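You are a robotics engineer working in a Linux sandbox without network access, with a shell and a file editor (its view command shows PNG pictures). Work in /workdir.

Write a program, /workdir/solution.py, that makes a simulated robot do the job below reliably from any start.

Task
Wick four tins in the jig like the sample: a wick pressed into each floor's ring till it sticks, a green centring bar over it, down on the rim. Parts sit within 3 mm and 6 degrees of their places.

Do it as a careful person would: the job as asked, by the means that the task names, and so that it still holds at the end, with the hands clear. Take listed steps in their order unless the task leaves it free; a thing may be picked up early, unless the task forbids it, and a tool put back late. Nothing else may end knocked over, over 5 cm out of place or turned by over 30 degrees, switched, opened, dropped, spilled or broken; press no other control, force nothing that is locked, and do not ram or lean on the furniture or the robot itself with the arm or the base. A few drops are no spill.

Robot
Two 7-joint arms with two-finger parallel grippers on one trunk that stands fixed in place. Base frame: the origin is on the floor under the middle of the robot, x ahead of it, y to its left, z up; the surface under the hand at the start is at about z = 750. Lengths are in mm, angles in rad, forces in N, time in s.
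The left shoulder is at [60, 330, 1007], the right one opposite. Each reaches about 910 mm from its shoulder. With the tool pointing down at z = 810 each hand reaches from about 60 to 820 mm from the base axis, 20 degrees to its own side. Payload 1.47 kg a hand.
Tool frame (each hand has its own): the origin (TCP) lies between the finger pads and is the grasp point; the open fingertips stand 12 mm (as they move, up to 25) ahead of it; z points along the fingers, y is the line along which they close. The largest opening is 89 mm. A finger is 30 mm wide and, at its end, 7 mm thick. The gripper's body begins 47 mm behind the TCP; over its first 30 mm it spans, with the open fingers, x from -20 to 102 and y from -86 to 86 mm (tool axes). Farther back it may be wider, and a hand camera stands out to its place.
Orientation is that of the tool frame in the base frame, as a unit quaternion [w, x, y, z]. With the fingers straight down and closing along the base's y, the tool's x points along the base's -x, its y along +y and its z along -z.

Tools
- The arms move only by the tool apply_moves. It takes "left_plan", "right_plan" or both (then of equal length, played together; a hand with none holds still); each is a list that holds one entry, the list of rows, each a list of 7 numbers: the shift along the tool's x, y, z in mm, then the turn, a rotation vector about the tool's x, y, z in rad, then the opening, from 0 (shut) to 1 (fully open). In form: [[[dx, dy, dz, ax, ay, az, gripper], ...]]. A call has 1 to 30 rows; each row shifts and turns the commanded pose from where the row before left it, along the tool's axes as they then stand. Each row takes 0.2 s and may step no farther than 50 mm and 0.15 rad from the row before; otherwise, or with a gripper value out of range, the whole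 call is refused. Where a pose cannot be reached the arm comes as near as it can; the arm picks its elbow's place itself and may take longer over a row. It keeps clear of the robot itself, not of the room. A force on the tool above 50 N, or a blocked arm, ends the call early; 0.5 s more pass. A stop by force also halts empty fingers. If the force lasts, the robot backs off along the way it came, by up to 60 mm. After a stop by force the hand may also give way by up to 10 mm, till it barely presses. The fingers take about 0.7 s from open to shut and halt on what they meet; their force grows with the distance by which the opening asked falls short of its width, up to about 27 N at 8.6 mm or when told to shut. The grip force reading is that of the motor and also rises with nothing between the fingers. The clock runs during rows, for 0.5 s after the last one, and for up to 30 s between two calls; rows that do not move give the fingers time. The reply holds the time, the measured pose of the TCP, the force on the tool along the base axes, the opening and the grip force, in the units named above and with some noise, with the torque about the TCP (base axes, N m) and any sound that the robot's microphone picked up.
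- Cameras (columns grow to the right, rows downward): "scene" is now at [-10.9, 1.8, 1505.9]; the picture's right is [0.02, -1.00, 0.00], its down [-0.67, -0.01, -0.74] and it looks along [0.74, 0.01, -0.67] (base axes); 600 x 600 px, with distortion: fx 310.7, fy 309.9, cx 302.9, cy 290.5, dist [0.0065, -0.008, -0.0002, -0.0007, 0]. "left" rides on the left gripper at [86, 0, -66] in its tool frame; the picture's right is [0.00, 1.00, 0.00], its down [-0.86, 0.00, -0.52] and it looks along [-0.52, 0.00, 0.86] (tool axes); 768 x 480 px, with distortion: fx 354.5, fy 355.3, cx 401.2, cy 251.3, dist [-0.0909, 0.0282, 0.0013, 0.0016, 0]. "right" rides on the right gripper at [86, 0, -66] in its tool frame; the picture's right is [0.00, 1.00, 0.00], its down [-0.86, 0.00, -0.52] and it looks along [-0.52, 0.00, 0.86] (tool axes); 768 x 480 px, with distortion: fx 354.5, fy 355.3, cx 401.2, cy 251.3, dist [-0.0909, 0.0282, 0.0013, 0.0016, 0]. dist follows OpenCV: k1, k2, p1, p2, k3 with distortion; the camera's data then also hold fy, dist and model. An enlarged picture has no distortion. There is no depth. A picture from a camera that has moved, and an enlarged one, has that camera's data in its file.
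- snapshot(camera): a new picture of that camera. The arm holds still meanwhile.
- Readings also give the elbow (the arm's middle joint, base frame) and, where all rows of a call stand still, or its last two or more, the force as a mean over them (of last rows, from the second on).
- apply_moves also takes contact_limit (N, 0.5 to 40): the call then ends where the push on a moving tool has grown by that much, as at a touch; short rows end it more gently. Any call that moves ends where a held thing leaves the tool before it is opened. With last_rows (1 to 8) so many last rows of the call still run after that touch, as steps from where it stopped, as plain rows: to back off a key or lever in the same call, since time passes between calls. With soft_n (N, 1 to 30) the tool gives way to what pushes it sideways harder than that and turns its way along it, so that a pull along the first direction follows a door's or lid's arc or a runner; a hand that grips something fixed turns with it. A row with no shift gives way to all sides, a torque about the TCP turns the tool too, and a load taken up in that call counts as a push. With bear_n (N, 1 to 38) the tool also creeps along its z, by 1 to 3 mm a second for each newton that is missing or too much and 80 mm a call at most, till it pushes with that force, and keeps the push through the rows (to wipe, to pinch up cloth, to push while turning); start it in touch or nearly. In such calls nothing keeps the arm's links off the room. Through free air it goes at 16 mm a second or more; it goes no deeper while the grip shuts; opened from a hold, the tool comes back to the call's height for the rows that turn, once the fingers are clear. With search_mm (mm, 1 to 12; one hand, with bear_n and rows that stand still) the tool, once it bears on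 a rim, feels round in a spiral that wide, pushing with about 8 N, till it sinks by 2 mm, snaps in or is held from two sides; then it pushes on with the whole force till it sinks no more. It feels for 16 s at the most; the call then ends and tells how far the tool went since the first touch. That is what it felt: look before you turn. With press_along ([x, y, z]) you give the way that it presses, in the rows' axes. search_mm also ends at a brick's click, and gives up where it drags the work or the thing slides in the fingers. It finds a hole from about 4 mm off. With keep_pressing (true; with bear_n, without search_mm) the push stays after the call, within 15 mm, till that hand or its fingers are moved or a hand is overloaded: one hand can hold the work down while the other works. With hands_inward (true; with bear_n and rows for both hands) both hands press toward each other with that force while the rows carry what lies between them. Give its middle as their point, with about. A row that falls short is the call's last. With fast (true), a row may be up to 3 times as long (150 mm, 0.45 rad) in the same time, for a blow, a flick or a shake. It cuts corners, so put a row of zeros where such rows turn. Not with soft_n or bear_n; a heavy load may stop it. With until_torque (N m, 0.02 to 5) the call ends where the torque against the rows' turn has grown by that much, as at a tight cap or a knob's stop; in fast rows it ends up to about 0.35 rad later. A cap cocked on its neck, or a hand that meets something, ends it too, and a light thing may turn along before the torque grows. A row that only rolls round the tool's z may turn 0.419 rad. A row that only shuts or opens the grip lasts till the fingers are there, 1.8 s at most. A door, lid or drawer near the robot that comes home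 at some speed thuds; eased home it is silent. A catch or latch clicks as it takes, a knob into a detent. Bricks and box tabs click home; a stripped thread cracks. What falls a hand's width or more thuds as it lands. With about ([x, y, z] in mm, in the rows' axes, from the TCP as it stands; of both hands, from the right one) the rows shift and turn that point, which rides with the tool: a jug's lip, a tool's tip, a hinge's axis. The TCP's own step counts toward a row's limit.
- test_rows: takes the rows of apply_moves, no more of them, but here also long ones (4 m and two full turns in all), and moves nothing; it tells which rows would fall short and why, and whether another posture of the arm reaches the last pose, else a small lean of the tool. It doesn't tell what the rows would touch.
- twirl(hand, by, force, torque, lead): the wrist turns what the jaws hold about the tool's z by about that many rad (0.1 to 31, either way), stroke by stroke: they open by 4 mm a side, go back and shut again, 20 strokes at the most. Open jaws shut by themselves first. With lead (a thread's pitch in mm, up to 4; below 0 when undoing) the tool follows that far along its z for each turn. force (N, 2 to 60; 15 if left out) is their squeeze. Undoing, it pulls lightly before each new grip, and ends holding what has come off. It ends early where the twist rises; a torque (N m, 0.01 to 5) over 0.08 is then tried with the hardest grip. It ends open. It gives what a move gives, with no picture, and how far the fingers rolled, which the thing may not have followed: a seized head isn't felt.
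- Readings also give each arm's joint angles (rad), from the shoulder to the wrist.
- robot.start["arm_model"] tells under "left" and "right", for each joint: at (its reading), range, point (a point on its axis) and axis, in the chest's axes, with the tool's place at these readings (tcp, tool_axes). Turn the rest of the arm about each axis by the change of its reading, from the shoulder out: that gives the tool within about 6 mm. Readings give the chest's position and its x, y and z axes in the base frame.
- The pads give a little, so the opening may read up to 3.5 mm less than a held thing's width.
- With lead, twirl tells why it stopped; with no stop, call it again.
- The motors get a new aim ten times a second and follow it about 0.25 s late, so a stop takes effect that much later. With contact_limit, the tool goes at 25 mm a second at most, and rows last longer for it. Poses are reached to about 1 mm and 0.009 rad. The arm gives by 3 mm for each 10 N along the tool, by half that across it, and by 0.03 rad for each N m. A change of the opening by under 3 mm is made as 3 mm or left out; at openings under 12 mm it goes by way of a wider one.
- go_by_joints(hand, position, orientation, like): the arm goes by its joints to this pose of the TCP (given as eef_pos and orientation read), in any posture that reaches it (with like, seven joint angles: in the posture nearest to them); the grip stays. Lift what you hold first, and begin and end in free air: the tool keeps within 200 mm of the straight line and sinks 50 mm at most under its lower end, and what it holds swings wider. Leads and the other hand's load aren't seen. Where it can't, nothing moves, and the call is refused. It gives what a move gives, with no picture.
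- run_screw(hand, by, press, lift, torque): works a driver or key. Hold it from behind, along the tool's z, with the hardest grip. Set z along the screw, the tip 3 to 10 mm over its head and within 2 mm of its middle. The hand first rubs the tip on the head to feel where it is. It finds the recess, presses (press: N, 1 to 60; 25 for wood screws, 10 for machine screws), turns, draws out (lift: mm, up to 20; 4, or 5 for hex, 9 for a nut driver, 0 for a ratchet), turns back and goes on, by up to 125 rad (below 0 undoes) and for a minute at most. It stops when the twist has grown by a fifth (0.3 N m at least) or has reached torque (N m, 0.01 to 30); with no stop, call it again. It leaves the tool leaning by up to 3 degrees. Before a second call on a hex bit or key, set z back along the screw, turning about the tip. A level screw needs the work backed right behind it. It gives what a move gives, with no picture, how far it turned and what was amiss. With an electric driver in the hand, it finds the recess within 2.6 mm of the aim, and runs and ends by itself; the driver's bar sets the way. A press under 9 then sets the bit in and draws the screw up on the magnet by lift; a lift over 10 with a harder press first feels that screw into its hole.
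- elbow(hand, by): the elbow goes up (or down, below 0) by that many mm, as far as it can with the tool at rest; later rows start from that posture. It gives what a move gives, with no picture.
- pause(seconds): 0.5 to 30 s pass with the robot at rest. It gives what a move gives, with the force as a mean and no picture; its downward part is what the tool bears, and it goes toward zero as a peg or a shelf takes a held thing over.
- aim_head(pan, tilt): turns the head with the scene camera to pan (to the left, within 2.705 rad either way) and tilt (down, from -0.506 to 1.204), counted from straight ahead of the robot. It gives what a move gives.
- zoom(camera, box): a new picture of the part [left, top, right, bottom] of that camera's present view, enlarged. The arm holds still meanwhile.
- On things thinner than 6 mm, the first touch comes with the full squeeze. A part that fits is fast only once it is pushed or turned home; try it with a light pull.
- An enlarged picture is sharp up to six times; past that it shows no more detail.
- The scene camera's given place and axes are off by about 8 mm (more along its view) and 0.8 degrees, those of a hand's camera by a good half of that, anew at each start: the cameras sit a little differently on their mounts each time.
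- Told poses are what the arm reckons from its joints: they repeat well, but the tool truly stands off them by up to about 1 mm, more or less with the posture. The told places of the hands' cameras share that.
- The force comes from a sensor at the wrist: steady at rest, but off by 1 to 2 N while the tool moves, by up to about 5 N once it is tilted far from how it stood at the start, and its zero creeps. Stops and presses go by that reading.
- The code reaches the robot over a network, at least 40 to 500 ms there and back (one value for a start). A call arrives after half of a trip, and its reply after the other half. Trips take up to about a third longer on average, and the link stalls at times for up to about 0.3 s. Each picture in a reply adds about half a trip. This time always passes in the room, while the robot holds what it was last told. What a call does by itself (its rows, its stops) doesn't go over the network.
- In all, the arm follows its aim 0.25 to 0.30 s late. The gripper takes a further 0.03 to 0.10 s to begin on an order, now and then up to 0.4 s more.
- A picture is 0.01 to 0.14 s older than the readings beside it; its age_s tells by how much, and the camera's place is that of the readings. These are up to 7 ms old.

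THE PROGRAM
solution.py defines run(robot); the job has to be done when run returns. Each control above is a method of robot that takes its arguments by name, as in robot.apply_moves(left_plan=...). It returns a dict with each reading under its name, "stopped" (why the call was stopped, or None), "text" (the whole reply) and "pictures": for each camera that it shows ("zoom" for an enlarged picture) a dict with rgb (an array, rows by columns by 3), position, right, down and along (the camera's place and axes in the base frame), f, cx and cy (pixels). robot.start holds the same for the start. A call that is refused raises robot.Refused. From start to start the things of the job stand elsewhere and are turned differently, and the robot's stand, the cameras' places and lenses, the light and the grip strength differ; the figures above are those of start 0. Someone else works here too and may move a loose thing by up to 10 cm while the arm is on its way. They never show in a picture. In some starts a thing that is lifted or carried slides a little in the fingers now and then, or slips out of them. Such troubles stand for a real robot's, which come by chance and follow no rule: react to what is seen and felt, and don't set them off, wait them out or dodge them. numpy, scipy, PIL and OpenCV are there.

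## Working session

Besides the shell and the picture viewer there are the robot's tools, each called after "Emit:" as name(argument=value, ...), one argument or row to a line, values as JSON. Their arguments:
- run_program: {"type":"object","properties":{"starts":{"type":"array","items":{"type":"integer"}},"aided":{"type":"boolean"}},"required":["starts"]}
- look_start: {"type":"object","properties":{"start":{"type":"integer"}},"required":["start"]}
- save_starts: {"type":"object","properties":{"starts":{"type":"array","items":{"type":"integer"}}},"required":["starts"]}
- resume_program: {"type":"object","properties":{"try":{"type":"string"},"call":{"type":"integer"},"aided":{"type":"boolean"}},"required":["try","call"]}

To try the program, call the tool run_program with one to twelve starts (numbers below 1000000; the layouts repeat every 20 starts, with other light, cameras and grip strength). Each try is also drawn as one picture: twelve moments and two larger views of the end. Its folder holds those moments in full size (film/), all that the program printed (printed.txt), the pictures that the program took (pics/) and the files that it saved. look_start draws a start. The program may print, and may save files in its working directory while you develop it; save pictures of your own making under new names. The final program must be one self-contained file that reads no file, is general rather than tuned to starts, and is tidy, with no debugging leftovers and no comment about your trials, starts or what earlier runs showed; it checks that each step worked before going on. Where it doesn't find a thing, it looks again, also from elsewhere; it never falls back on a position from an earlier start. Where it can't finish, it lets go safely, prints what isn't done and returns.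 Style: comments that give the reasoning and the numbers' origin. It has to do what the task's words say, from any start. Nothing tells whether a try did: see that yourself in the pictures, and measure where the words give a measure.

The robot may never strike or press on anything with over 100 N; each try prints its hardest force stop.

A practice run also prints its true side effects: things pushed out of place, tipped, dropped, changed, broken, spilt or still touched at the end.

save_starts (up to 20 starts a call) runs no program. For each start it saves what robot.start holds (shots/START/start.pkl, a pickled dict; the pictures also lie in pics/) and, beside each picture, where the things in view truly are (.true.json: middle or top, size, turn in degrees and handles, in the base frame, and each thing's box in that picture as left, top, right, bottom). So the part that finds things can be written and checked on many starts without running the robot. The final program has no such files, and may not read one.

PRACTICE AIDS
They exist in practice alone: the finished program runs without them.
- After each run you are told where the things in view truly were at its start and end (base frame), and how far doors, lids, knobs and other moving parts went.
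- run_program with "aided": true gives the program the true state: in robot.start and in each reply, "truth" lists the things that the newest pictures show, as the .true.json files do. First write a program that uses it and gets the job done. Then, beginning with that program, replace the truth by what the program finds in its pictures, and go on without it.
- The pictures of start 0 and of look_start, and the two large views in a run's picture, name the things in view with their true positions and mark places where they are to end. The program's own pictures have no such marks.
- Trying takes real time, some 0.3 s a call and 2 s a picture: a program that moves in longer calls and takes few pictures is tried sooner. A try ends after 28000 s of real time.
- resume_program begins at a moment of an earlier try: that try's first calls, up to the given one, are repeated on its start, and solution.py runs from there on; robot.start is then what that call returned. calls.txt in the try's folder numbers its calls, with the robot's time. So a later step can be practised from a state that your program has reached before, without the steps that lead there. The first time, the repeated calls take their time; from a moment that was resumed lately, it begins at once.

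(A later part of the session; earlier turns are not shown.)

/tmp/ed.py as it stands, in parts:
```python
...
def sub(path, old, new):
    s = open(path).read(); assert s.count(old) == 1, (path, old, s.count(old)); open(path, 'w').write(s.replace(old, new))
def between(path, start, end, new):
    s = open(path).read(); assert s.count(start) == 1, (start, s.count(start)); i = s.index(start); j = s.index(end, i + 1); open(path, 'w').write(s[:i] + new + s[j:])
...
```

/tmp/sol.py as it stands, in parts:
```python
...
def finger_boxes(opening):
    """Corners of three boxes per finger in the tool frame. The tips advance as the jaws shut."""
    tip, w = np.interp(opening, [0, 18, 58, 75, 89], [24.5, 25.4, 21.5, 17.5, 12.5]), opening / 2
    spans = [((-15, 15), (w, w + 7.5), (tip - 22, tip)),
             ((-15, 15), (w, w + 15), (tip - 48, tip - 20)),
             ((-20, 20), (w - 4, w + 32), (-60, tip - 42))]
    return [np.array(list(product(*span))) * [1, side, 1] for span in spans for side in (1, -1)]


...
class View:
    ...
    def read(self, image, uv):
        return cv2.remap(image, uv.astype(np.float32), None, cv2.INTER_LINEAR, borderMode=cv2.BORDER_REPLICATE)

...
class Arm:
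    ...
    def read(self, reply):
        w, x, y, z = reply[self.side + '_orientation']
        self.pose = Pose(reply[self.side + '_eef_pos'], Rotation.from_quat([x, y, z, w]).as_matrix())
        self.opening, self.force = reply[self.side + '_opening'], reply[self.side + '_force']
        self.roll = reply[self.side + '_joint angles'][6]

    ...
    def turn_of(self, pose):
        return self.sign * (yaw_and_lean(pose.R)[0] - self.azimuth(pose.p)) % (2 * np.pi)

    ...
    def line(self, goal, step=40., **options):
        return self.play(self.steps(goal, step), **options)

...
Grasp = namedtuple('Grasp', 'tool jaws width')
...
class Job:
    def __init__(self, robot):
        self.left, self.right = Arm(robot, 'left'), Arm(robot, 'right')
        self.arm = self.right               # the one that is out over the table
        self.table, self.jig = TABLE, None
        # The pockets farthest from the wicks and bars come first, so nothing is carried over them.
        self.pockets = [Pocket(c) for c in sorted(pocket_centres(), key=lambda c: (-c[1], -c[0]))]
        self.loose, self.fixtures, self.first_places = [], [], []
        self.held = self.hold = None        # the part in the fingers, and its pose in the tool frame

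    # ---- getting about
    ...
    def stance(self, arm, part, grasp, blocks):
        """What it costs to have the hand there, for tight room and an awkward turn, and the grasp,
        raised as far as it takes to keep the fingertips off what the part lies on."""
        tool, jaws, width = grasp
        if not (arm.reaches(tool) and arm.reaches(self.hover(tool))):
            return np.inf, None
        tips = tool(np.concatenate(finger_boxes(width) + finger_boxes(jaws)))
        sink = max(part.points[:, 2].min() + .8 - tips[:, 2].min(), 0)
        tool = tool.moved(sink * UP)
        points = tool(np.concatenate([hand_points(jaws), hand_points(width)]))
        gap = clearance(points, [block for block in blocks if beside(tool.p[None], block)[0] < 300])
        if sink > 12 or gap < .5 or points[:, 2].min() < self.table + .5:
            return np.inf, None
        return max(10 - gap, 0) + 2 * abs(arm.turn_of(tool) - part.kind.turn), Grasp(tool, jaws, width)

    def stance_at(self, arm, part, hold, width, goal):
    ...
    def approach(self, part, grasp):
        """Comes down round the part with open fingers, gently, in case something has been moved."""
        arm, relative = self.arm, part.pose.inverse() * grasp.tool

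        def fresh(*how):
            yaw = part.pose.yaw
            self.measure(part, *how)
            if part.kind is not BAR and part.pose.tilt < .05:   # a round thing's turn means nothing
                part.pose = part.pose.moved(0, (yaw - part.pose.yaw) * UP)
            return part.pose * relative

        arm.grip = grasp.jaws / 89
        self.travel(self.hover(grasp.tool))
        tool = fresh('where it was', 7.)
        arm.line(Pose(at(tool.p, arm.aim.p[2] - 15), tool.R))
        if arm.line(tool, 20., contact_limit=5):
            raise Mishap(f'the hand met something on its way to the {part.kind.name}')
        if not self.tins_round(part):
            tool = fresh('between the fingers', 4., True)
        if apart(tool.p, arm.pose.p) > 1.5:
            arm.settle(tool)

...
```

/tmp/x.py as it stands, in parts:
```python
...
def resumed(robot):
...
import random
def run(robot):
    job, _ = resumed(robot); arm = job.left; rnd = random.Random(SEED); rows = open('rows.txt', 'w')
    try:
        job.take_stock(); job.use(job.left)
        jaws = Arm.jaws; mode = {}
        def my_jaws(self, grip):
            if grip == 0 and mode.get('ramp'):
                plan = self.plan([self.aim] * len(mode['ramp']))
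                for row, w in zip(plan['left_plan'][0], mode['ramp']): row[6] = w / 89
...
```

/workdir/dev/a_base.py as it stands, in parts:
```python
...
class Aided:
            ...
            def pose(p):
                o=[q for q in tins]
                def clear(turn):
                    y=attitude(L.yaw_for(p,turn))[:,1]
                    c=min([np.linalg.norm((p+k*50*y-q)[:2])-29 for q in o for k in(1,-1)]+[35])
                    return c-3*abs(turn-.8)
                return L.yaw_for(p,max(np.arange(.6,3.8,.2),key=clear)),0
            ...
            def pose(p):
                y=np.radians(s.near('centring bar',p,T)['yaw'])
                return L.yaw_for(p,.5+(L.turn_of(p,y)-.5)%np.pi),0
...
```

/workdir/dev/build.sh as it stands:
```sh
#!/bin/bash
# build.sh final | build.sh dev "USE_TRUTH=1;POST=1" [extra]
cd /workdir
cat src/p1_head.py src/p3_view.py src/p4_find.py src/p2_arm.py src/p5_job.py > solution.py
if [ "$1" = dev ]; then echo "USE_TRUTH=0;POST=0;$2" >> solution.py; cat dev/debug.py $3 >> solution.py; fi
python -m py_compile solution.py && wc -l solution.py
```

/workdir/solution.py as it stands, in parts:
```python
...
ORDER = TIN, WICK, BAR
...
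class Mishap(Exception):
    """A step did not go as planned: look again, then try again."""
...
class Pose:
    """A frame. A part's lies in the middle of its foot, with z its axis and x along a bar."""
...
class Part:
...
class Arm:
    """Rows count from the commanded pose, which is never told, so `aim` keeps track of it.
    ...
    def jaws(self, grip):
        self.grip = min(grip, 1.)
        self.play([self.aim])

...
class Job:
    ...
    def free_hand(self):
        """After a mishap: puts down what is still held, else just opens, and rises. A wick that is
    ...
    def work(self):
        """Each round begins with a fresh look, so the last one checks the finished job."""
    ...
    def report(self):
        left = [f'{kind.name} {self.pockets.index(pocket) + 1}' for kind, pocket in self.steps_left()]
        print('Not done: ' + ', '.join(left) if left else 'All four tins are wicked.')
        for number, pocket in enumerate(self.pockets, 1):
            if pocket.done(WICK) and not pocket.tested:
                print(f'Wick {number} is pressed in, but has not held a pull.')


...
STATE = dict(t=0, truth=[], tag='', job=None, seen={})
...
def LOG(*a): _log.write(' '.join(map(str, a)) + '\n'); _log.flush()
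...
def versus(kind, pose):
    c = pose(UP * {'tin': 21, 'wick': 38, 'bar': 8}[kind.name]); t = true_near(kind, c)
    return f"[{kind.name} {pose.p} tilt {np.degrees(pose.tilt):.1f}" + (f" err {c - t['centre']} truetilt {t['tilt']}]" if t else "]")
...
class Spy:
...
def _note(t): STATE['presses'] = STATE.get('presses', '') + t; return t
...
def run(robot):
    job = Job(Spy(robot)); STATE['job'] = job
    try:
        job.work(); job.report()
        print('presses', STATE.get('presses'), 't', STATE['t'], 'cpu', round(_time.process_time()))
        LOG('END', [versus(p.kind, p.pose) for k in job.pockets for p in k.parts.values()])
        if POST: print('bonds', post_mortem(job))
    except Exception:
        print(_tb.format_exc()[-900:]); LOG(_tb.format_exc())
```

```bash
cd /workdir; cp -r src dev/src_ctx10; cat /tmp/ed.py; python - <<'E'
exec(open('/tmp/ed.py').read())
sub(H,"""((-15, 15), (w, w + 15), (tip - 48, tip - 20)),""","""((-15, 15), (w, w + 15), (tip - 48, tip - 8)),""")
sub(J,"""        self.loose, self.fixtures, self.first_places = [], [], []
""","""        self.loose, self.fixtures, self.first_places = [], [], []
        self.bumps = []                     # poses that the hand did not get to
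""")
sub(J,"""        \"\"\"What it costs to have the hand there, for tight room and an awkward turn, and the grasp,
        raised as far as it takes to keep the fingertips off what the part lies on.\"\"\"""","""        \"\"\"What it costs to have the hand there, for tight room, an awkward turn and earlier bumps,
        and the grasp, raised as far as it takes to keep the fingertips off what the part lies on.\"\"\"""")
sub(J,"""        return max(10 - gap, 0) + 2 * abs(arm.turn_of(tool) - part.kind.turn), Grasp(tool, jaws, width)
""","""        bumps = sum(np.linalg.norm(bump.p - tool.p) < 15 and abs(bump.R[:, 1] @ tool.R[:, 1]) > .95 for bump in self.bumps)
        cost = np.interp(gap, [0, 3, 10], [35, 7, 0]) + 2 * abs(arm.turn_of(tool) - part.kind.turn) + 40 * bumps
        return cost, Grasp(tool, jaws, width)
""")
sub(J,"""        if arm.line(tool, 20., contact_limit=5):
""","""        if arm.line(tool, 20., contact_limit=5):
            self.bumps.append(tool)
""")
E
dev/build.sh final; cp solution.py /tmp/sol.py; cat dev/resume.py; grep -n "choose_grasp bar" runs/063_start15/log.txt | head -2; sed -n 500,515p runs/063_start15/log.txt | cut -c1-200
```

```text
import re
def sub(path, old, new):
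    s = open(path).read(); assert s.count(old) == 1, (path, old, s.count(old)); open(path, 'w').write(s.replace(old, new))
def between(path, start, end, new):
    s = open(path).read(); assert s.count(start) == 1, (start, s.count(start)); i = s.index(start); j = s.index(end, i + 1); open(path, 'w').write(s[:i] + new + s[j:])
J, A, V, H, F, D = 'src/p5_job.py', 'src/p2_arm.py', 'src/p3_view.py', 'src/p1_head.py', 'src/p4_find.py', 'dev/debug.py'
1555 solution.py
"""python dev/resume.py RUN N > header: state of the last picture at or before call N"""
import json,sys
ms=[json.loads(l) for l in open(f'/workdir/runs/{sys.argv[1]}/meta.jsonl')]
m=[m for m in ms if m['n']<=int(sys.argv[2]) and m['side']=='left'][-1]; r=[m for m in ms if m['side']=='right'][-1]
print('META =',{k:m[k] for k in ('fix','jig','hold')}|{'rfix':r['fix']})
print('''
def resumed(robot):
    spy = Spy(robot); spy.start = dict(robot.start)
    spy.start['pictures'] = {s: robot.snapshot(camera=s)['pictures'][s] for s in ('right', 'left')}
    job = Job(spy); STATE['job'] = job; job.arm = job.left
    job.left.fix, job.right.fix = np.array(META['fix']), np.array(META['rfix'])
    job.table = META['jig'][2] - JIG_TOP; job.place_jig(Pose(META['jig'][:3], rot(META['jig'][3] * UP)))
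    job.hold = Pose(META['hold'][:3], rot(META['hold'][3:])); job.left.grip = 0.
    for k in job.pockets: k.parts[TIN] = Part(TIN, k.floor)
    return job, min(job.pockets, key=lambda k: apart(k.floor.p, job.left.pose.p))
''')
509:choose_grasp bar (0.3s): left [487.2 -16.6 781.4] turn 0.77 lean -0.30 jaws 28.0 goal [561.4 149.9 796.2]
553:choose_grasp bar (0.2s): left [487.3 -16.6 781.4] turn 0.77 lean -0.30 jaws 28.0 goal [561.2 150.2 796.2]
lifts_tin tin (0.1s): +
    #413 l t=667.8 n=1 at=[462.1, 53.9, 830.0] F=[-0.4, 0.3, -0.1] op=16.0 tl=[147, 42] M=[-0.04, -0.05, -0.02] J=[ 0.1  0.2  0.5  2.2 -0.4  0.6 -1.9]  
    #414 l t=669.2 n=3 at=[462.0, 54.1, 879.4] F=[-0.5, 0.2, -0.2] op=16.0 tl=[147, 42] M=[-0.04, -0.07, -0.02] J=[ 0.1  0.1  0.6  2.2 -0.3  0.8 -2. ]  
    #416 l t=670.8 n=2 at=[465.1, 56.2, 893.4] F=[-0.2, -0.3, -0.3] op=16.0 tl=[0, -2] M=[0.03, -0.02, -0.01] J=[ 0.   0.2  0.6  2.1 -0.1  0.9 -2.3]  
    #417 PIC survey
    #419 l t=674.5 n=10 at=[464.9, 56.1, 893.1] F=[-0.3, 0.1, 0.0] op=16.0 tl=[-1, -1] M=[-0.02, -0.03, -0.02] J=[ 0.1  0.2  0.5  2.1 -0.1  0.9 -1. ]  
    #420 PIC survey
survey (0.1s): stick [0.27, -0.41] sup=1.00
set_wick (1.0s): 
choose_grasp bar (0.3s): left [487.2 -16.6 781.4] turn 0.77 lean -0.30 jaws 28.0 goal [561.4 149.9 796.2]
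    #422 l t=678.9 n=12 at=[486.9, -16.5, 877.8] F=[0.3, 0.1, -0.2] op=28.0 tl=[-290, -27] M=[-0.02, 0.05, -0.01] J=[ 0.1  0.6  0.7  1.6 -0.2  1.3 -2.3]  
    #423 PIC measure bar where it was
measure bar where it was (0.0s): [bar [473.1 -18.  748.2] tilt 0.0 err [ 1.1  0.  -1.8] truetilt 0] x=[ 0.19 -0.12  0.  ] sup=0.84
    #424 l t=680.5 n=1 at=[486.9, -16.1, 863.1] F=[-0.2, 0.2, -0.1] op=28.0 tl=[-290, -25] M=[-0.04, 0.0, 0.0] J=[ 0.1  0.6  0.7  1.6 -0.2  1.3 -2.3]  
    #425 l t=684.8 n=5 at=[486.8, -16.1, 789.1] F=[-0.1, 0.8, 1.1] op=28.0 tl=[-292, -23] M=[0.0, 0.06, 0.0] J=[ 0.1  0.8  0.6  1.6 -0.2  1.1 -2.3] {'contact_limit': 5} stopped in row 5 (left hand): t
!! approach bar: the hand met something on its way to the bar x=[ 0.19 -0.12  0.  ] sup=0.84
```

```bash
cd /workdir; grep -l "held thing left" runs/*/log.txt | while read f; do echo "$f: $(grep -c '^    #.*held thing left' $f)  $(grep '^!! set_.*held thing' $f | cut -c1-14 | tr '\n' ' ')"; done; ls runs | tr '\n' ' ' | cut -c1-3000; grep -h "^!! set_" runs/0[4-6]*/log.txt | sed 's/ x=.*//' | sort | uniq -c | sort -rn
```

```text
runs/019_start59/log.txt: 0  
runs/022_start59/log.txt: 0  
runs/026_start59/log.txt: 0  
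runs/027_start59/log.txt: 0  
runs/037_start19/log.txt: 4  
runs/037_start59/log.txt: 2  
runs/063_start19/log.txt: 1  
002_start1 003_start19 004_start19 005_start19 006_start19 007_start19 008_start19 009_start19 010_start19 011_start19 012_start19 013_start19 014_start19 015_start39 015_start59 016_start10 016_start59 017_start59 018_start59 019_start59 020_start59 021_start59 022_start59 023_start59 024_start59 025_start59 026_start59 027_start59 028_start19 029_start19 030_start19 031_start19 032_start10 032_start19 032_start2 033_start10 033_start4 033_start9 034_start19 034_start2 034_start9 035_start19 036_start19 037_start19 037_start4 037_start59 038_start4 039_start0 039_start13 039_start3 039_start6 040_start4 041_start4 042_start0 042_start15 043_start14 043_start8 044_start14 044_start8 045_start1 045_start3 045_start7 046_start3 046_start8 047_start3 047_start8 048_start3 048_start9 049_start8 050_start3 051_start3 052_start3 053_start3 054_start3 055_start10 055_start3 056_start10 056_start8 057_start10 057_start13 057_start4 057_start6 058_start13 058_start3 059_start3 060_start3 061_start3 062_start3 063_start15 063_start19 063_start5 063_start59 
      7 !! set_wick: the wick does not bear on the floor of its tin
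      7 !! set_bar: the fingers missed the wick
      5 !! set_bar: the hand met something on its way to the bar
      4 !! set_wick: the wick is off its place
      3 !! set_tin: the tin is not between the fingers
      2 !! set_wick: the wick is not where it was
      2 !! set_tin: the hand met something on its way to the tin
      2 !! set_bar: the bar does not go over its wick
      1 !! set_wick: the fingers missed the wick
      1 !! set_tin: neither hand gets at a tin
      1 !! set_bar: the wick is off its place
      1 !! set_bar: the bar is not between the fingers
      1 !! set_bar: the bar does not go down on the rim
```

```bash
cd /workdir; for r in 037_start19 037_start59 063_start19 019_start59 026_start59; do echo == $r; grep -n "held thing left" runs/$r/log.txt | cut -c1-140 | head -8; done; cat runs/063_start19/printed.txt runs/063_start59/printed.txt runs/063_start15/printed.txt runs/037_start19/printed.txt| cut -c1-200
```

```text
== 037_start19
196:    #145 l t=173.7 n=7 at=[566.6, 24.5, 910.3] F=[0.3, 0.3, 0.3] op=0.0 J=[-1.9 -0.6  2.2  1.6  0.5  1.2 -1.5]  stopped in row 4 (left h
355:    #258 l t=300.6 n=6 at=[560.6, 24.2, 910.6] F=[0.2, 0.6, 0.4] op=0.0 J=[-1.8 -0.8  2.   1.6  0.7  1.3 -2.4]  stopped in row 5 (left h
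822:    #590 l t=691.0 n=7 at=[405.6, -30.6, 836.2] F=[0.1, 0.6, 0.1] op=0.0 J=[-1.9 -0.3  2.7  2.1  0.2  0.8 -2.9]  stopped in row 1 (left 
957:    #685 l t=803.6 n=7 at=[374.5, 107.0, 836.8] F=[0.2, 0.4, 0.7] op=0.0 J=[-0.6 -0.2  1.3  2.5  0.3  0.7 -0.8]  stopped in row 1 (left 
== 037_start59
244:    #183 l t=241.8 n=4 at=[528.8, -27.2, 861.9] F=[-0.2, -0.3, -0.1] op=0.0 J=[-1.8 -0.7  2.3  1.6  0.6  1.1 -1.5] {'contact_limit': 3.0
245:!! lower: the left arm stopped in row 3 (left hand): the held thing left the tool x=[-0.24 -0.26 -0.  ] sup=0.82
971:    #714 l t=928.6 n=6 at=[452.2, 9.3, 838.9] F=[0.1, -0.3, 0.0] op=0.0 J=[-2.  -0.3  2.7  2.1  0.2  0.8 -3. ]  stopped in row 4 (left h
== 063_start19
859:    #649 l t=685.0 n=7 at=[564.1, 189.3, 889.1] F=[-0.5, 0.5, -0.1] op=0.0 tl=[1, 4] M=[-0.06, -0.09, 0.0] J=[ 2.3 -1.  -1.6  1.9 -1.   
860:PM the left arm stopped in row 6 (left hand): the held thing left the tool
== 019_start59
445:  l t=904.0 n=1 aim=[331.1 216.2 796.8] got=[331.  215.5 798.2] F=[-0.05  0.12  7.12] op=27.7 J=[0.162, -0.246, 0.265, 2.859, 0.127, 0.5
455:  l t=923.7 n=2 aim=[ 525. -141.  890.] got=[ 525.1 -141.   890.4] F=[ 0.2 -0.2 -0.2] op=0.0 J=[0.557, 0.782, 0.382, 1.178, -0.286, 1.23
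== 026_start59
41:  l t=63.9 n=11 aim=[331.6 216.1 910. ] got=[444.9 101.6 909.3] F=[-0.1 -0.1  0.1] op=0.0 J=[0.744, -0.007, -0.208, 2.224, -0.002, 0.92, 
50:  l t=74.7 n=15 aim=[482. 306. 910.] got=[536.9 155.7 909.9] F=[-0.2  0.2  0. ] op=0.0 J=[0.588, 0.187, -0.25, 1.99, 0.054, 0.969, -2.484
152:  l t=265.8 n=4 aim=[ 524.  -103.   824.1] got=[ 526.8 -105.3  855.5] F=[ 0.3 -0.3 -0.8] op=0.0 J=[0.805, 0.674, -0.075, 1.414, 0.052, 1
All four tins are wicked.
presses  1+ 2- 2+ 3+ 4+ |1+ |2+ |3+ |4- 4- 4+ t 658.7 cpu 56
bonds  ! S(0.0,0.0) S(0.0,0.0) S(0.0,0.0)
Looking again, since the bar is not between the fingers.
All four tins are wicked.
presses  1+ 2+ 3+ 4+ |1+ |2+ |3+ |4- 4+ t 762.7 cpu 68
bonds  S(0.3,0.0) S(0.0,0.0) S(0.0,0.0) S(0.0,0.3)
Looking again, since the tin is not between the fingers.
Looking again, since the hand met something on its way to the bar.
Looking again, since the hand met something on its way to the bar.
Looking again, since the hand met something on its way to the bar.
Looking again, since the hand met something on its way to the bar.
Looking again, since the hand met something on its way to the bar.
All four tins are wicked.
presses  cp cp cp 1+ 2+ 3+ 4+ cp cp cp cp cp cp cp cp cp cp cp |1- 1+ |2+ |3+ |4+ cp t 1409.2 cpu 195
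bonds  S(0.0,0.0) S(0.0,0.0) S(0.0,0.0) S(0.0,0.0)
wick . . . . . . <drop1 t0 z796> . . . . . <drop2 t0 z810> .
tin . . . . . . . . . . . . . .
bar . 0:[0,-22,52]t69 <drop1 t90 z759> . . . . 0:[-1,8,51]t20 <drop1 t0 z758> . . . . . . .
```

```bash
cd /workdir; python - <<'E'
s=open('dev/resume.py').read()
s+='''
import re
log=open(f'/workdir/runs/{sys.argv[1]}/log.txt').read()
blk=log[log.index('  loose '):]; blk=blk[:blk.index('  seated')]
first=[(k,[float(v) for v in p.split()]) for k,p in re.findall(r'\\[(tin|wick|bar) \\[([^\\]]*)\\]',blk)]
try: first=eval(re.search(r'^FIRST (.*)$',log,re.M).group(1))
except AttributeError: pass
print('FIRST =',first)
print("""
def run(robot):
    job, _ = resumed(robot); LOG('FIRST', FIRST)
    job.first_places = [Part({k.name: k for k in ORDER}[n], Pose(p)) for n, p in FIRST]
    for k in job.pockets: k.pressed = k.tested = True; k.parts = {}
    job.left.grip = job.left.opening / 89 if job.left.opening > 1 else 0.
    job.free_hand()
    finish(job)
""")
'''
open('dev/resume.py','w').write(s)
exec(open('/tmp/ed.py').read())
between(D,"def run(robot):","        print('presses'",'''CHAOS = globals().get('CHAOS', {})
_rng = np.random.default_rng(globals().get('SEED', 0))
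_play = Arm.play
def play(self, poses, **o):
    job = STATE['job']
    if CHAOS and job and job.held and self.grip == 0 and 'bear_n' not in o and STATE.get('drops', 0) < CHAOS.get('most', 99):
        way = np.linalg.norm(np.diff([q.p for q in [self.aim] + poses], axis=0), axis=1)
        hit = np.nonzero((_rng.random(len(poses)) < CHAOS.get(job.held.kind.name, 0) * np.minimum(way / 20 + .1, 1)) & (way > 1.) & np.array([(q * job.hold).p[2] > job.table + 19 for q in poses]))[0]
        if len(hit):
            k = hit[0]; STATE['drops'] = STATE.get('drops', 0) + 1
            if k and _play(self, poses[:k], **o): return True
            LOG('DROP', versus(job.held.kind, self.pose * job.hold), 'from jig', (self.pose * job.hold).p - job.jig.p); _note(' D' + job.held.kind.name[0])
            self.grip = (self.opening + 7) / 89
            try: _play(self, (poses[k:k + 2] if not o else []) + [self.aim if o else poses[k:k + 2][-1]] * 2)
            except Mishap: pass
            self.jaws(0.)
            raise Mishap('chaos')
    return _play(self, poses, **o)
Arm.play = play

def run(robot):
    job = Job(Spy(robot)); STATE['job'] = job
    global _rng; _rng = np.random.default_rng(int(abs(job.left.pose.p[0] * 10 + job.right.pose.p[1] * 1000)) + globals().get('SEED', 0))
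    finish(job)

def finish(job):
    try:
        job.work(); job.report()
''')
E
python dev/resume.py 063_start15 420 > /tmp/x.py; dev/build.sh dev "" /tmp/x.py; tail -22 solution.py | cut -c1-200
```

```text
1726 solution.py
META = {'fix': [4.353057371093145, 0.89547787960965, -0.41742349829539593, -0.0025905587312700607, 0.00711357876691789, 0.0027097088131202516], 'jig': [513.8696423518697, 103.15231922745215, 770.20755

def resumed(robot):
    spy = Spy(robot); spy.start = dict(robot.start)
    spy.start['pictures'] = {s: robot.snapshot(camera=s)['pictures'][s] for s in ('right', 'left')}
    job = Job(spy); STATE['job'] = job; job.arm = job.left
    job.left.fix, job.right.fix = np.array(META['fix']), np.array(META['rfix'])
    job.table = META['jig'][2] - JIG_TOP; job.place_jig(Pose(META['jig'][:3], rot(META['jig'][3] * UP)))
    job.hold = Pose(META['hold'][:3], rot(META['hold'][3:])); job.left.grip = 0.
    for k in job.pockets: k.parts[TIN] = Part(TIN, k.floor)
    return job, min(job.pockets, key=lambda k: apart(k.floor.p, job.left.pose.p))

FIRST = [('tin', [446.0, 389.9, 748.2]), ('tin', [555.7, 369.2, 748.2]), ('tin', [553.7, 559.1, 748.2]), ('tin', [500.6, 264.2, 748.2]), ('wick', [591.6, -137.2, 756.2]), ('wick', [590.4, -61.0, 756.2

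def run(robot):
    job, _ = resumed(robot); LOG('FIRST', FIRST)
    job.first_places = [Part({k.name: k for k in ORDER}[n], Pose(p)) for n, p in FIRST]
    for k in job.pockets: k.pressed = k.tested = True; k.parts = {}
    job.left.grip = job.left.opening / 89 if job.left.opening > 1 else 0.
    job.free_hand()
    finish(job)
```

Emit:
resume_program(
  try="063_start15",
  call=420,
  aided=true,
)

```text
start 15: the program ran to its end; ended at 2621 s after 1143 calls; force stops 0; side effects: none; picture: runs/064_start15/film.png
truly, at the start (base frame, mm): wicking jig middle [513.0, 103.0, 761.0], turned 179.0 degrees; candle tin middle [445.0, 389.0, 771.0], turned 75.0 degrees; tabbed wick middle [590.0, -61.0, 796.0], turned -89.0 degrees; centring bar middle [472.0, -18.0, 758.0], turned 5.0 degrees; candle tin middle [500.0, 263.0, 771.0], turned -27.0 degrees; tabbed wick middle [591.0, -99.0, 796.0], turned -89.0 degrees; centring bar middle [446.0, -105.0, 758.0], turned 172.0 degrees; candle tin middle [555.0, 368.0, 771.0], turned -28.0 degrees; tabbed wick middle [591.0, -137.0, 796.0], turned -89.0 degrees; centring bar middle [523.0, -128.0, 758.0], turned -108.0 degrees; candle tin middle [553.0, 558.0, 771.0], turned -102.0 degrees; tabbed wick middle [592.0, -175.0, 796.0], turned -89.0 degrees; centring bar middle [419.0, -175.0, 758.0], turned 172.0 degrees; wick plate middle [588.0, -118.0, 754.0], turned -89.0 degrees
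truly, at the end (base frame, mm): wicking jig middle [513.0, 103.0, 761.0], turned 179.0 degrees; candle tin middle [466.0, 152.0, 783.0], turned 54.0 degrees; centring bar middle [561.0, 149.0, 806.0], turned 90.0 degrees; candle tin middle [561.0, 150.0, 783.0], turned -26.0 degrees; centring bar middle [466.0, 152.0, 806.0], turned -91.0 degrees; candle tin middle [559.0, 55.0, 783.0], turned -65.0 degrees; tabbed wick middle [559.0, 55.0, 803.0], turned -76.0 degrees; centring bar middle [559.0, 55.0, 806.0], turned 89.0 degrees; candle tin middle [465.0, 56.0, 783.0], turned -159.0 degrees; tabbed wick middle [465.0, 55.0, 803.0], turned -53.0 degrees; centring bar middle [464.0, 56.0, 806.0], turned -92.0 degrees; wick plate middle [588.0, -118.0, 754.0], turned -89.0 degrees; metal sheet middle [779.0, -138.0, 751.0], turned -93.0 degrees; candle jar middle [839.0, -51.0, 798.0], turned -20.0 degrees
truly, parts that move: spray button slides from 0 (shut) to 4 (open) mm: -0 at the start, -0 to -0 on the way, -0 at the end
Looking again, since the left arm stopped in row 7 (left hand): the held thing left the tool.
Looking again, since go_by_joints was refused (it found no way there; nothing moved).
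Looking again, since go_by_joints was refused (it found no way there; nothing moved).
Looking again, since go_by_joints was refused (it found no way there; nothing moved).
Looking again, since go_by_joints was refused (it found no way there; nothing moved).
Looking again, since go_by_joints was refused (it found no way there; nothing moved).
Looking again, since there is no room for the hand with the bar.
Looking again, since the left arm fell short.
Looking again, since the left arm fell short.
All four tins are wicked.
presses  cp cp cp cp cp cp cp cp cp cp cp cp cp cp cp cp cp cp cp cp cp |3+ |1- 1+ |2+ cp |3+ |4+ cp t 2620.1 cpu 406
```

```bash
cd /workdir; grep -v "^    #" runs/064_start15/log.txt | grep -v "^scan\|^follow\|^measure\|^off_c\|^sight\|^         \[tin\|seated" | cut -c1-190 | head -120
```

```text
FIRST [('tin', [446.0, 389.9, 748.2]), ('tin', [555.7, 369.2, 748.2]), ('tin', [553.7, 559.1, 748.2]), ('tin', [500.6, 264.2, 748.2]), ('wick', [591.6, -137.2, 756.2]), ('wick', [590.4, -61.
free_hand (0.0s): 
change_posture left
take_stock (14.3s): 
  loose [bar [ 419.  -174.6  748.2] tilt 0.0 err [ 0.   0.4 -1.8] truetilt 0] 0.82
        [bar [ 523.3 -127.7  748.2] tilt 0.0 err [ 0.3  0.3 -1.8] truetilt 0] 0.81
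        [bar [473.  -17.7 748.2] tilt 0.0 err [ 1.   0.3 -1.8] truetilt 0] 0.80
        [bar [ 445.7 -104.5  748.2] tilt 0.0 err [-0.3  0.5 -1.8] truetilt 0] 0.75
choose_grasp bar (0.3s): left [473.  -17.7 774.2] turn 2.36 lean -0.00 jaws 89.0 goal [561.  150.3 796.2]
choose_grasp bar (0.3s): left [473.  -17.7 774.2] turn 2.36 lean -0.00 jaws 89.0 goal [483.  -39.9 748.2]
approach bar (0.1s): 
put_down (0.1s): 
shift bar (0.5s): 
choose_grasp bar (0.0s): left [483.7 -39.8 782.2] turn 0.45 lean -0.00 jaws 44.0 goal [561.  150.3 796.2]
approach bar (0.1s): 
check_hold (0.0s): [bar [561.8 150.1 860.7] tilt 0.2 err [ 0.8  0.1 -1.3] truetilt 0] x=[ 0.06 -0.9  -0.64  0.  ] sup=0.90
lower (0.0s): over 0.6 [bar [561.3 150.5 844.8] tilt 0.2 err [ 1.3  0.5 -1.2] truetilt 0] x=[ 0.06 -0.9  -0.64  0.  ] sup=0.90
survey (0.1s): FINAL 1 hole-stick [-0.3, 0.7] hole-tin [-0.2, -0.0] tin [1.3, 0.9] dz -0.6 tilt 20 stick [-0.2, -0.5]
set_bar (1.2s): 
choose_grasp bar (0.0s): left [ 445.7 -104.5  782.2] turn 0.70 lean -0.00 jaws 44.0 goal [466.8 152.2 796.2]
approach bar (0.1s): 
check_hold (0.0s): [bar [468.1 152.8 859.7] tilt 0.4 err [ 0.1 -0.2 -1.3] truetilt 0] x=[ 0.71 -0.9  -0.6   0.  ] sup=0.83
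lower (0.0s): over -0.6 [bar [466.9 152.8 843.6] tilt 0.3 err [ 0.9  0.8 -1.4] truetilt 0] x=[ 0.71 -0.9  -0.6   0.  ] sup=0.83
survey (0.1s): FINAL 2 hole-stick [0.1, -0.3] hole-tin [-0.1, 0.8] tin [-1.4, 0.2] dz -0.4 tilt 47 stick [-0.1, 0.3]
set_bar (0.4s): 
choose_grasp bar (0.0s): left [ 523.3 -127.7  782.2] turn 2.04 lean -0.00 jaws 44.0 goal [559.2  54.8 796.2]
approach bar (0.1s): 
!! set_bar: the left arm stopped in row 7 (left hand): the held thing left the tool x=[ 0.15 -0.16  0.  ] sup=0.57
free_hand (0.0s): 
change_posture left
take_stock (35.6s): 
  loose [bar [ 419.  -174.6  748.2] tilt 0.0 err [-0.   0.4 -1.8] truetilt 0] 0.83
        [bar [526.  -43.  758.9] tilt 90.8 err [ 0.2 -0.5 -0.2] truetilt 90] 0.83
choose_grasp bar (3.2s): left [518.2 -41.5 784.8] turn 2.07 lean 0.00 jaws 44.0 goal [493.  -61.9 748.2]
approach bar (0.1s): 
put_down (0.1s): 
shift bar (3.4s): 
change_posture left
take_stock (31.7s): 
  loose [bar [500.6 -65.7 757.2] tilt 90.0 err [ 0.6 -0.8 -1.8] truetilt 90] 0.86
        [bar [ 418.9 -174.6  748.2] tilt 0.0 err [-0.1  0.4 -1.8] truetilt 0] 0.83
choose_grasp bar (3.8s): left [492.6 -61.2 772.1] turn 3.36 lean -0.60 jaws 89.0 goal [493.  -61.9 748.2]
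approach bar (0.1s): 
change_posture left
!! put_down: go_by_joints was refused (it found no way there; nothing moved) x=[ 1.03  0.26 -0.01] sup=0.64
!! shift bar: go_by_joints was refused (it found no way there; nothing moved) x=[ 1.03  0.26 -0.01] sup=0.64
change_posture left
!! put_down: go_by_joints was refused (it found no way there; nothing moved) x=[ 1.03  0.26 -0.01] sup=0.64
free_hand (0.2s): 
change_posture left
take_stock (35.3s): 
  loose [bar [ 419.  -174.7  748.2] tilt 0.0 err [-0.   0.3 -1.8] truetilt 0] 0.85
        [bar [494.5 -60.8 757.2] tilt 90.0 err [ 0.1  0.  -1.8] truetilt 90] 0.84
choose_grasp bar (3.8s): left [487.1 -55.3 772.1] turn 3.24 lean -0.60 jaws 89.0 goal [493.  -61.9 748.2]
approach bar (0.1s): 
change_posture left
!! put_down: go_by_joints was refused (it found no way there; nothing moved) x=[ 0.84 -0.09 -0.01] sup=0.64
!! shift bar: go_by_joints was refused (it found no way there; nothing moved) x=[ 0.84 -0.09 -0.01] sup=0.64
change_posture left
!! put_down: go_by_joints was refused (it found no way there; nothing moved) x=[ 0.84 -0.09 -0.01] sup=0.64
free_hand (0.2s): 
change_posture left
take_stock (36.2s): 
  loose [bar [491.  -63.3 757.2] tilt 90.0 err [-0.1 -0.1 -1.8] truetilt 90] 0.86
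        [bar [ 419.1 -174.7  748.2] tilt 0.0 err [ 0.1  0.3 -1.8] truetilt 0] 0.85
choose_grasp bar (4.0s): left [484.1 -57.4 772.1] turn 3.17 lean -0.60 jaws 89.0 goal [493.  -61.9 748.2]
approach bar (0.1s): 
change_posture left
!! put_down: go_by_joints was refused (it found no way there; nothing moved) x=[ 0.84  0.04 -0.01] sup=0.64
!! shift bar: go_by_joints was refused (it found no way there; nothing moved) x=[ 0.84  0.04 -0.01] sup=0.64
change_posture left
!! put_down: go_by_joints was refused (it found no way there; nothing moved) x=[ 0.84  0.04 -0.01] sup=0.64
free_hand (0.2s): 
change_posture left
take_stock (37.2s): 
  loose [bar [485.1 -56.3 757.2] tilt 90.0 err [ 0.2 -0.3 -1.8] truetilt 90] 0.87
        [bar [ 419.  -174.7  747.9] tilt 0.5 err [-0.1  0.3 -2.1] truetilt 0] 0.82
choose_grasp bar (3.7s): left [478.2 -52.3 783.2] turn 1.79 lean 0.00 jaws 44.0 goal [493.  -61.9 748.2]
approach bar (0.1s): 
put_down (0.1s): 
shift bar (3.9s): 
change_posture left
take_stock (36.5s): 
  loose [bar [501.7 -64.7 757.2] tilt 90.0 err [ 0.8 -0.6 -1.8] truetilt 90] 0.84
        [bar [ 419.  -174.7  748.2] tilt 0.0 err [ 0.   0.3 -1.8] truetilt 0] 0.82
choose_grasp bar (3.8s): left [493.8 -60.  772.1] turn 3.34 lean -0.60 jaws 89.0 goal [493.  -61.9 748.2]
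approach bar (0.1s): 
change_posture left
!! put_down: go_by_joints was refused (it found no way there; nothing moved) x=[ 0.08 -0.71 -0.02] sup=0.66
!! shift bar: go_by_joints was refused (it found no way there; nothing moved) x=[ 0.08 -0.71 -0.02] sup=0.66
change_posture left
!! put_down: go_by_joints was refused (it found no way there; nothing moved) x=[ 0.08 -0.71 -0.02] sup=0.66
free_hand (0.2s): 
change_posture left
take_stock (34.1s): 
  loose [bar [500.2 -61.8 757.2] tilt 90.0 err [ 0.7 -0.2 -1.8] truetilt 90] 0.84
        [bar [ 418.9 -174.6  748.2] tilt 0.0 err [-0.1  0.4 -1.8] truetilt 0] 0.83
choose_grasp bar (3.7s): left [492.8 -56.5 772.1] turn 3.25 lean -0.60 jaws 89.0 goal [493.  -61.9 748.2]
approach bar (0.1s): 
change_posture left
!! put_down: go_by_joints was refused (it found no way there; nothing moved) x=[ 0.81 -0.15 -0.01] sup=0.66
!! shift bar: go_by_joints was refused (it found no way there; nothing moved) x=[ 0.81 -0.15 -0.01] sup=0.66
change_posture left
!! put_down: go_by_joints was refused (it found no way there; nothing moved) x=[ 0.81 -0.15 -0.01] sup=0.66
free_hand (0.2s): 
change_posture left
take_stock (35.7s): 
  loose [bar [496.  -56.2 757.2] tilt 90.0 err [ 0.6 -0.  -1.8] truetilt 90] 0.87
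        [bar [ 419.1 -174.8  747.9] tilt 0.5 err [ 0.   0.2 -2.1] truetilt 0] 0.86
choose_grasp bar (3.8s): left [489.7 -53.5 773.4] turn 0.33 lean 0.45 jaws 89.0 goal [493.  -61.9 748.2]
approach bar (0.1s): 
!! put_down: there is no room for the hand with the bar x=[ 0.48 -0.22 -0.01] sup=0.53
!! shift bar: there is no room for the hand with the bar x=[ 0.48 -0.22 -0.01] sup=0.53
free_hand (0.2s): 
change_posture left
take_stock (29.3s): 
  loose [bar [ 418.9 -174.7  748.2] tilt 0.0 err [-0.1  0.3 -1.8] truetilt 0] 0.86
        [bar [495.5 -55.7 759.2] tilt 90.5 err [ 0.1 -0.6  0.2] truetilt 90] 0.83
choose_grasp bar (3.8s): left [489.2 -53.  775.4] turn 0.33 lean 0.45 jaws 89.0 goal [493.  -61.9 748.2]
approach bar (0.1s): 
```

View /workdir/runs/064_start15/film.png

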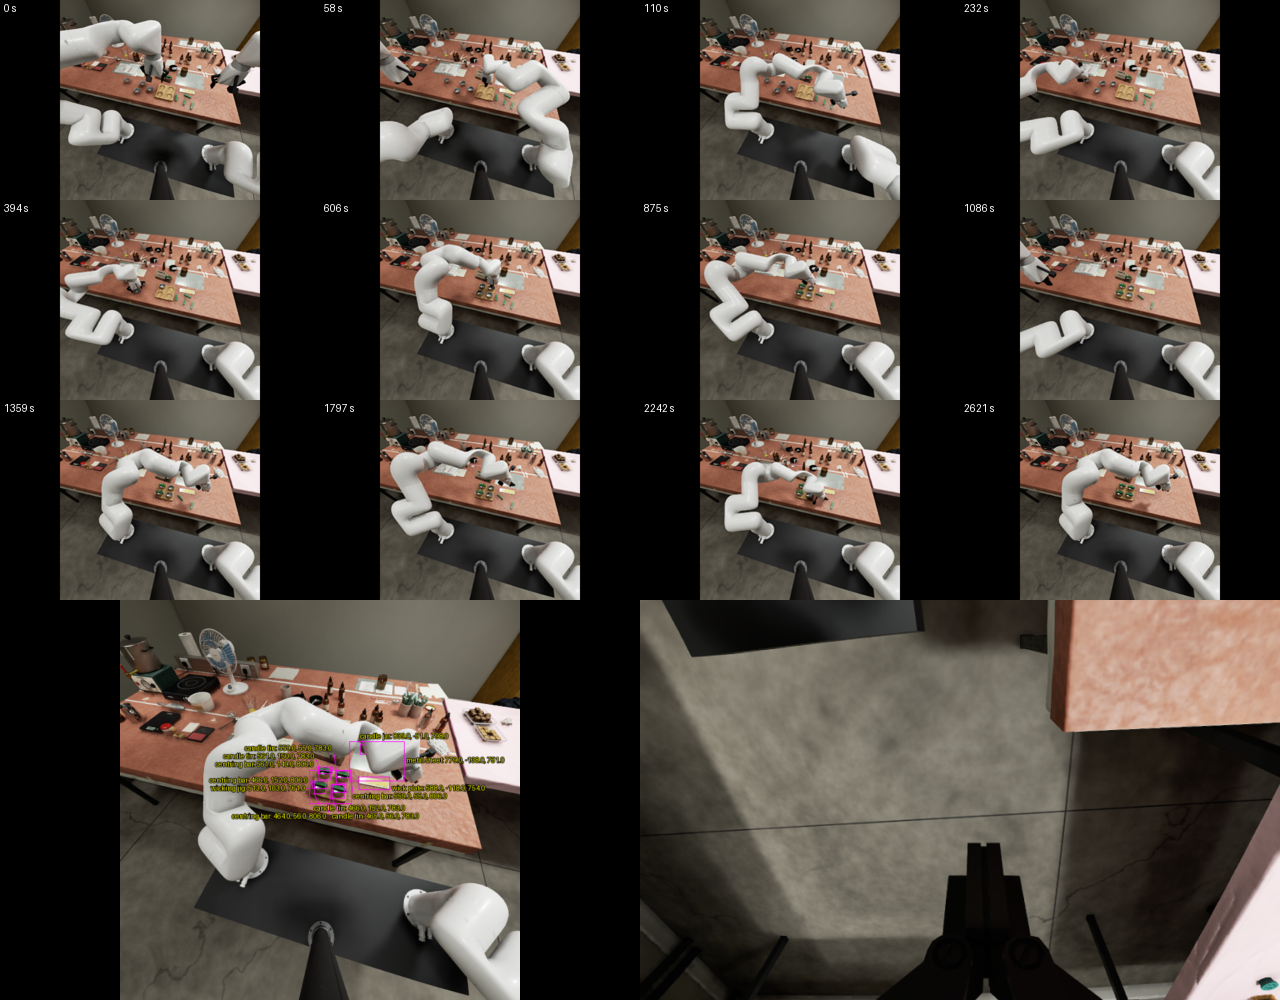

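```bash
cd /workdir; f=runs/064_start15/log.txt; n=$(grep -n "go_by_joints was refused" $f | head -1 | cut -d: -f1); sed -n "$((n-16)),$((n+42))p" $f | sed 's/F=.*op=/op=/; s/M=\[[^]]*\]//' | cut -c1-170; echo; grep -v "^    #" $f | grep -v "^scan\|^follow\|^measure\|^off_c\|^sight\|^         \[tin\|seated" | cut -c1-190 | sed -n 120,160p
```

```text
         [tin [464.2  56.4 760.2] tilt 0.0 err [ 0.2  0.4 -1.8] truetilt 0] 1.29 [wick [464.7  54.9 763.2] tilt 0.0 err [ 0.7 -0.1 -1.8] truetilt 0] 0.89
choose_grasp bar (3.8s): left [492.6 -61.2 772.1] turn 3.36 lean -0.60 jaws 89.0 goal [493.  -61.9 748.2]
    #265 r t=1137.6 n=26 at=[229.8, -560.6, 1079.5] op=0.0 tl=[0, 11]  J=[ 0.8 -1.4 -0.7  2.2 -0.8  2.1 -1.3]  
    #267 l t=1145.5 n=30 at=[426.3, 94.6, 877.4] op=88.8 tl=[224, -373]  J=[ 1.9 -0.9 -1.4  2.6 -1.2  0.6  0.3]  
    #268 l t=1148.5 n=10 at=[492.6, -60.7, 878.0] op=88.8 tl=[491, -279]  J=[ 2.7 -0.6 -1.9  2.1 -1.5  0.6  1.3]  
    #269 PIC measure bar where it was
measure bar where it was (0.0s): [bar [499.3 -65.7 757.2] tilt 90.0 err [-0.6 -0.8 -1.8] truetilt 90] x=[-1.23  0.05  0.01] sup=0.54
    #270 l t=1150.1 n=1 at=[491.3, -61.5, 863.0] op=88.8 tl=[493, -280]  J=[ 2.8 -0.7 -2.   2.1 -1.6  0.6  1.4]  
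    #271 l t=1154.7 n=5 at=[491.1, -60.9, 771.8] op=88.8 tl=[492, -278]  J=[ 2.9 -0.9 -2.1  2.1 -1.9  0.7  1.6] {'contact_limit': 5} 
    #272 PIC measure bar between the fingers
measure bar between the fingers (0.0s): [bar [500.4 -65.4 757.2] tilt 90.0 err [ 0.4 -0.5 -1.8] truetilt 90] x=[ 1.03  0.26 -0.01] sup=0.64
approach bar (0.1s): 
    #273 l t=1157.0 n=1 at=[491.1, -61.1, 772.6] op=76.0 tl=[493, -280]  J=[ 2.9 -0.9 -2.1  2.1 -1.9  0.7  1.6]  
    #274 l t=1158.2 n=1 at=[491.0, -60.2, 794.4] op=76.0 tl=[494, -277]  J=[ 2.8 -0.8 -2.   2.1 -1.9  0.7  1.5]  
change_posture left
    #276 l t=1160.6 n=5 at=[490.8, -60.5, 978.4] op=76.0 tl=[493, -280]  J=[ 2.5 -0.6 -1.6  2.1 -1.2  0.8  1.1]  
!! put_down: go_by_joints was refused (it found no way there; nothing moved) x=[ 1.03  0.26 -0.01] sup=0.64
!! shift bar: go_by_joints was refused (it found no way there; nothing moved) x=[ 1.03  0.26 -0.01] sup=0.64
change_posture left
    #278 l t=1162.5 n=1 at=[490.9, -60.5, 978.1] op=76.0 tl=[493, -280]  J=[ 2.5 -0.6 -1.6  2.1 -1.2  0.8  1.1]  
!! put_down: go_by_joints was refused (it found no way there; nothing moved) x=[ 1.03  0.26 -0.01] sup=0.64
    #279 l t=1164.1 n=1 at=[490.9, -60.5, 978.1] op=84.0 tl=[493, -280]  J=[ 2.5 -0.6 -1.6  2.1 -1.2  0.8  1.1]   heard: thud
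    #280 l t=1165.2 n=1 at=[490.9, -60.5, 978.1] op=84.0 tl=[493, -280]  J=[ 2.5 -0.6 -1.6  2.1 -1.2  0.8  1.1]  
free_hand (0.2s): 
    #282 l t=1170.8 n=18 at=[445.9, 469.1, 936.8] op=0.0 tl=[486, 172]  J=[ 0.8 -1.1 -1.1  2.7 -1.4  1.   0.9]  
    #283 PIC scan
    #285 l t=1173.5 n=5 at=[292.2, 423.9, 937.1] op=0.0 tl=[481, 192]  J=[ 0.3 -1.8 -0.7  3.1 -1.   1.3  0.7]  
    #286 PIC scan
    #288 l t=1176.5 n=6 at=[292.3, 235.1, 937.6] op=0.0 tl=[477, -191]  J=[ 1.1 -1.8 -0.7  3.1 -1.   1.4  0.7]  
    #289 PIC scan
    #291 l t=1180.2 n=6 at=[465.0, 224.2, 937.1] op=0.0 tl=[500, -129]  J=[ 1.5 -1.2 -1.1  2.6 -1.5  1.   0.9]  
    #292 PIC scan
    #294 l t=1183.0 n=5 at=[369.7, 125.7, 937.5] op=0.0 tl=[432, -285]  J=[ 1.6 -1.2 -1.   2.8 -1.4  1.   0.9]  
    #295 PIC scan
    #297 l t=1185.8 n=5 at=[500.5, 55.0, 937.4] op=0.0 tl=[434, -276]  J=[ 2.1 -1.  -1.4  2.3 -1.4  0.9  0.9]  
    #298 PIC scan
    #300 l t=1188.5 n=5 at=[533.9, -80.4, 938.2] op=0.0 tl=[387, -337]  J=[ 2.7 -1.  -1.6  1.9 -1.4  0.9  0.8]  
    #301 PIC scan
    #303 l t=1192.0 n=8 at=[300.6, -14.0, 938.5] op=0.0 tl=[297, -419]  J=[ 2.2 -1.  -1.1  2.6 -1.4  0.9  0.9]  
    #304 PIC scan
    #306 l t=1194.9 n=6 at=[344.6, -191.8, 938.1] op=0.0 tl=[249, -447]  J=[ 2.9 -0.9 -1.6  2.  -1.4  0.9  0.9]  
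    #307 PIC scan
change_posture left
    #309 l t=1197.2 n=2 at=[344.7, -191.6, 978.9] op=0.0 tl=[248, -451]  J=[ 2.9 -0.9 -1.5  2.  -1.3  0.9  0.8]  
    #311 l t=1202.3 n=2 at=[499.0, -215.7, 938.2] op=0.0 tl=[327, -399]  J=[ 0.4  0.5  0.5  1.7 -0.5  0.5  0.3]  
    #312 PIC scan
scan (0.2s): 
follow_jig (0.1s): True [513.6 103.2 770.2] yaw -0.015 x=[ 0.07 -0.15 -0.  ] sup=0.74
    #314 l t=1217.7 n=7 at=[415.3, -19.9, 937.5] op=0.0 tl=[368, -358]  J=[ 0.1 -0.2  0.7  2.5  0.3  0.2 -0.2]  
    #315 PIC scan
    #317 l t=1220.8 n=7 at=[546.7, 136.9, 937.5] op=0.0 tl=[480, -189]  J=[-0.1 -0.1  0.5  2.4  0.1  0.2 -0.1]  
    #318 PIC scan
    #320 l t=1226.3 n=10 at=[228.1, 132.9, 936.4] op=0.0 tl=[338, -389]  J=[ 1.2 -1.5 -0.5  3.2 -0.7  1.   0.5]  
    #321 PIC scan
    #323 l t=1229.8 n=8 at=[393.1, 333.8, 937.9] op=0.0 tl=[517, 8]  J=[ 0.8 -1.2 -0.9  2.9 -1.2  0.9  0.8]  
    #324 PIC scan
    #326 l t=1233.1 n=4 at=[522.2, 350.6, 937.8] op=0.0 tl=[518, 25]  J=[ 1.2 -0.8 -1.2  2.5 -1.3  0.7  0.9]  
    #327 PIC scan
    #329 l t=1237.2 n=8 at=[362.0, 559.4, 938.4] op=0.0 tl=[414, 315]  J=[ 0.4 -1.1 -1.   2.8 -1.3  1.   0.9]  

approach bar (0.1s): 
!! put_down: the left arm fell short x=[-1.98 -0.5  -0.04] sup=0.58
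!! shift bar: the left arm fell short x=[-1.98 -0.5  -0.04] sup=0.58
free_hand (0.0s): 
!! scan: the left arm fell short x=[-1.98 -0.5  -0.04] sup=0.58
!! take_stock: the left arm fell short x=[-1.98 -0.5  -0.04] sup=0.58
free_hand (0.0s): 
change_posture left
take_stock (13.1s): 
  loose [bar [487.9 -63.7 748.2] tilt 0.0 err [-0.1  0.3 -1.8] truetilt 0] 0.88
        [bar [ 419.  -174.7  748.2] tilt 0.0 err [ 0.   0.3 -1.8] truetilt 0] 0.80
choose_grasp wick (0.1s): left [559.6  54.  828.2] turn 0.85 lean 0.00 jaws 22.0 goal [559.4  54.7 763.2]
approach wick (0.0s):  |3
lifts_tin tin (0.1s): +
survey (0.1s): stick [0.3, -0.18] sup=1.00
set_wick (0.4s): 
choose_grasp bar (0.0s): left [487.9 -63.7 782.2] turn 2.56 lean -0.00 jaws 44.0 goal [560.6  55.1 796.2]
approach bar (0.1s): 
check_hold (0.0s): [bar [561.4  54.6 859.7] tilt 0.3 err [ 0.4 -0.4 -1.3] truetilt 0] x=[-0.46 -0.12 -0.36  0.  ] sup=0.81
lower (0.0s): over -0.1 [bar [560.5  54.5 844.1] tilt 0.3 err [ 0.5 -0.5 -0.9] truetilt 0] x=[-0.46 -0.12 -0.36  0.  ] sup=0.81
survey (0.1s): FINAL 3 hole-stick [0.2, -0.3] hole-tin [0.3, -0.9] tin [1.4, 0.3] dz -0.5 tilt 25 stick [-0.2, -0.3]
set_bar (0.4s): 
choose_grasp bar (0.0s): left [ 419.  -174.7  782.2] turn 0.81 lean -0.00 jaws 44.0 goal [464.4  56.4 796.2]
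approach bar (0.1s): 
check_hold (0.0s): [bar [465.1  55.5 859.3] tilt 0.4 err [ 0.  -0.4 -0.7] truetilt 0] x=[-0.19 -0.74 -0.37  0.  ] sup=0.76
lower (0.0s): over -0.2 [bar [464.5  56.3 844. ] tilt 0.1 err [ 0.5  1.3 -1. ] truetilt 0] x=[-0.19 -0.74 -0.37  0.  ] sup=0.76
survey (0.1s): FINAL 4 hole-stick [0.2, -0.7] hole-tin [0.5, -0.3] tin [-0.2, -1.1] dz -0.4 tilt 13 stick [0.5, 0.3]
set_bar (0.4s): 
choose_grasp wick (0.3s): left [561.8 150.4 847.2] turn 0.87 lean 0.00 jaws 22.0 goal [561.4 151.3 763.2]
approach wick (0.0s):  |1
lifts_tin tin (0.1s): -
find_tab (0.0s): [wick [562.  149.7 769.6] tilt 0.2 err [ 1.   0.8 -1.4] truetilt 0] x=[0.26 0.61 0.  ] sup=0.50
lower (0.0s): over -0.3 [wick [562.8 149.9 767.4] tilt 0.2 err [ 0.8  1.  -1.6] truetilt 0] x=[0.26 0.61 0.  ] sup=0.50
press F [-0.3, 1.9, 2.2] idle -0.7 over [-0.  -0.2  0.2] [wick [562.1 149.9 763. ] tilt 0.1 err [ 0.2  1.  -2. ] truetilt 0]
lifts_tin tin (0.1s): +
survey (0.1s): FINAL 1 hole-stick [-0.5, 0.3] hole-tin [-0.8, -0.8] tin [0.2, -0.0] dz -0.5 tilt 28 stick [-0.5, -0.6]
set_wick (0.9s): 
choose_grasp wick (0.3s): left [467.5 152.2 847.2] turn 0.76 lean 0.00 jaws 22.0 goal [467.2 152.7 763.2]
approach wick (0.0s):  |2
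lifts_tin tin (0.1s): +
survey (0.1s): FINAL 2 hole-stick [-0.2, 0.2] hole-tin [0.2, -0.8] tin [0.7, 0.5] dz -0.5 tilt 41 stick [0.2, -0.3]
```

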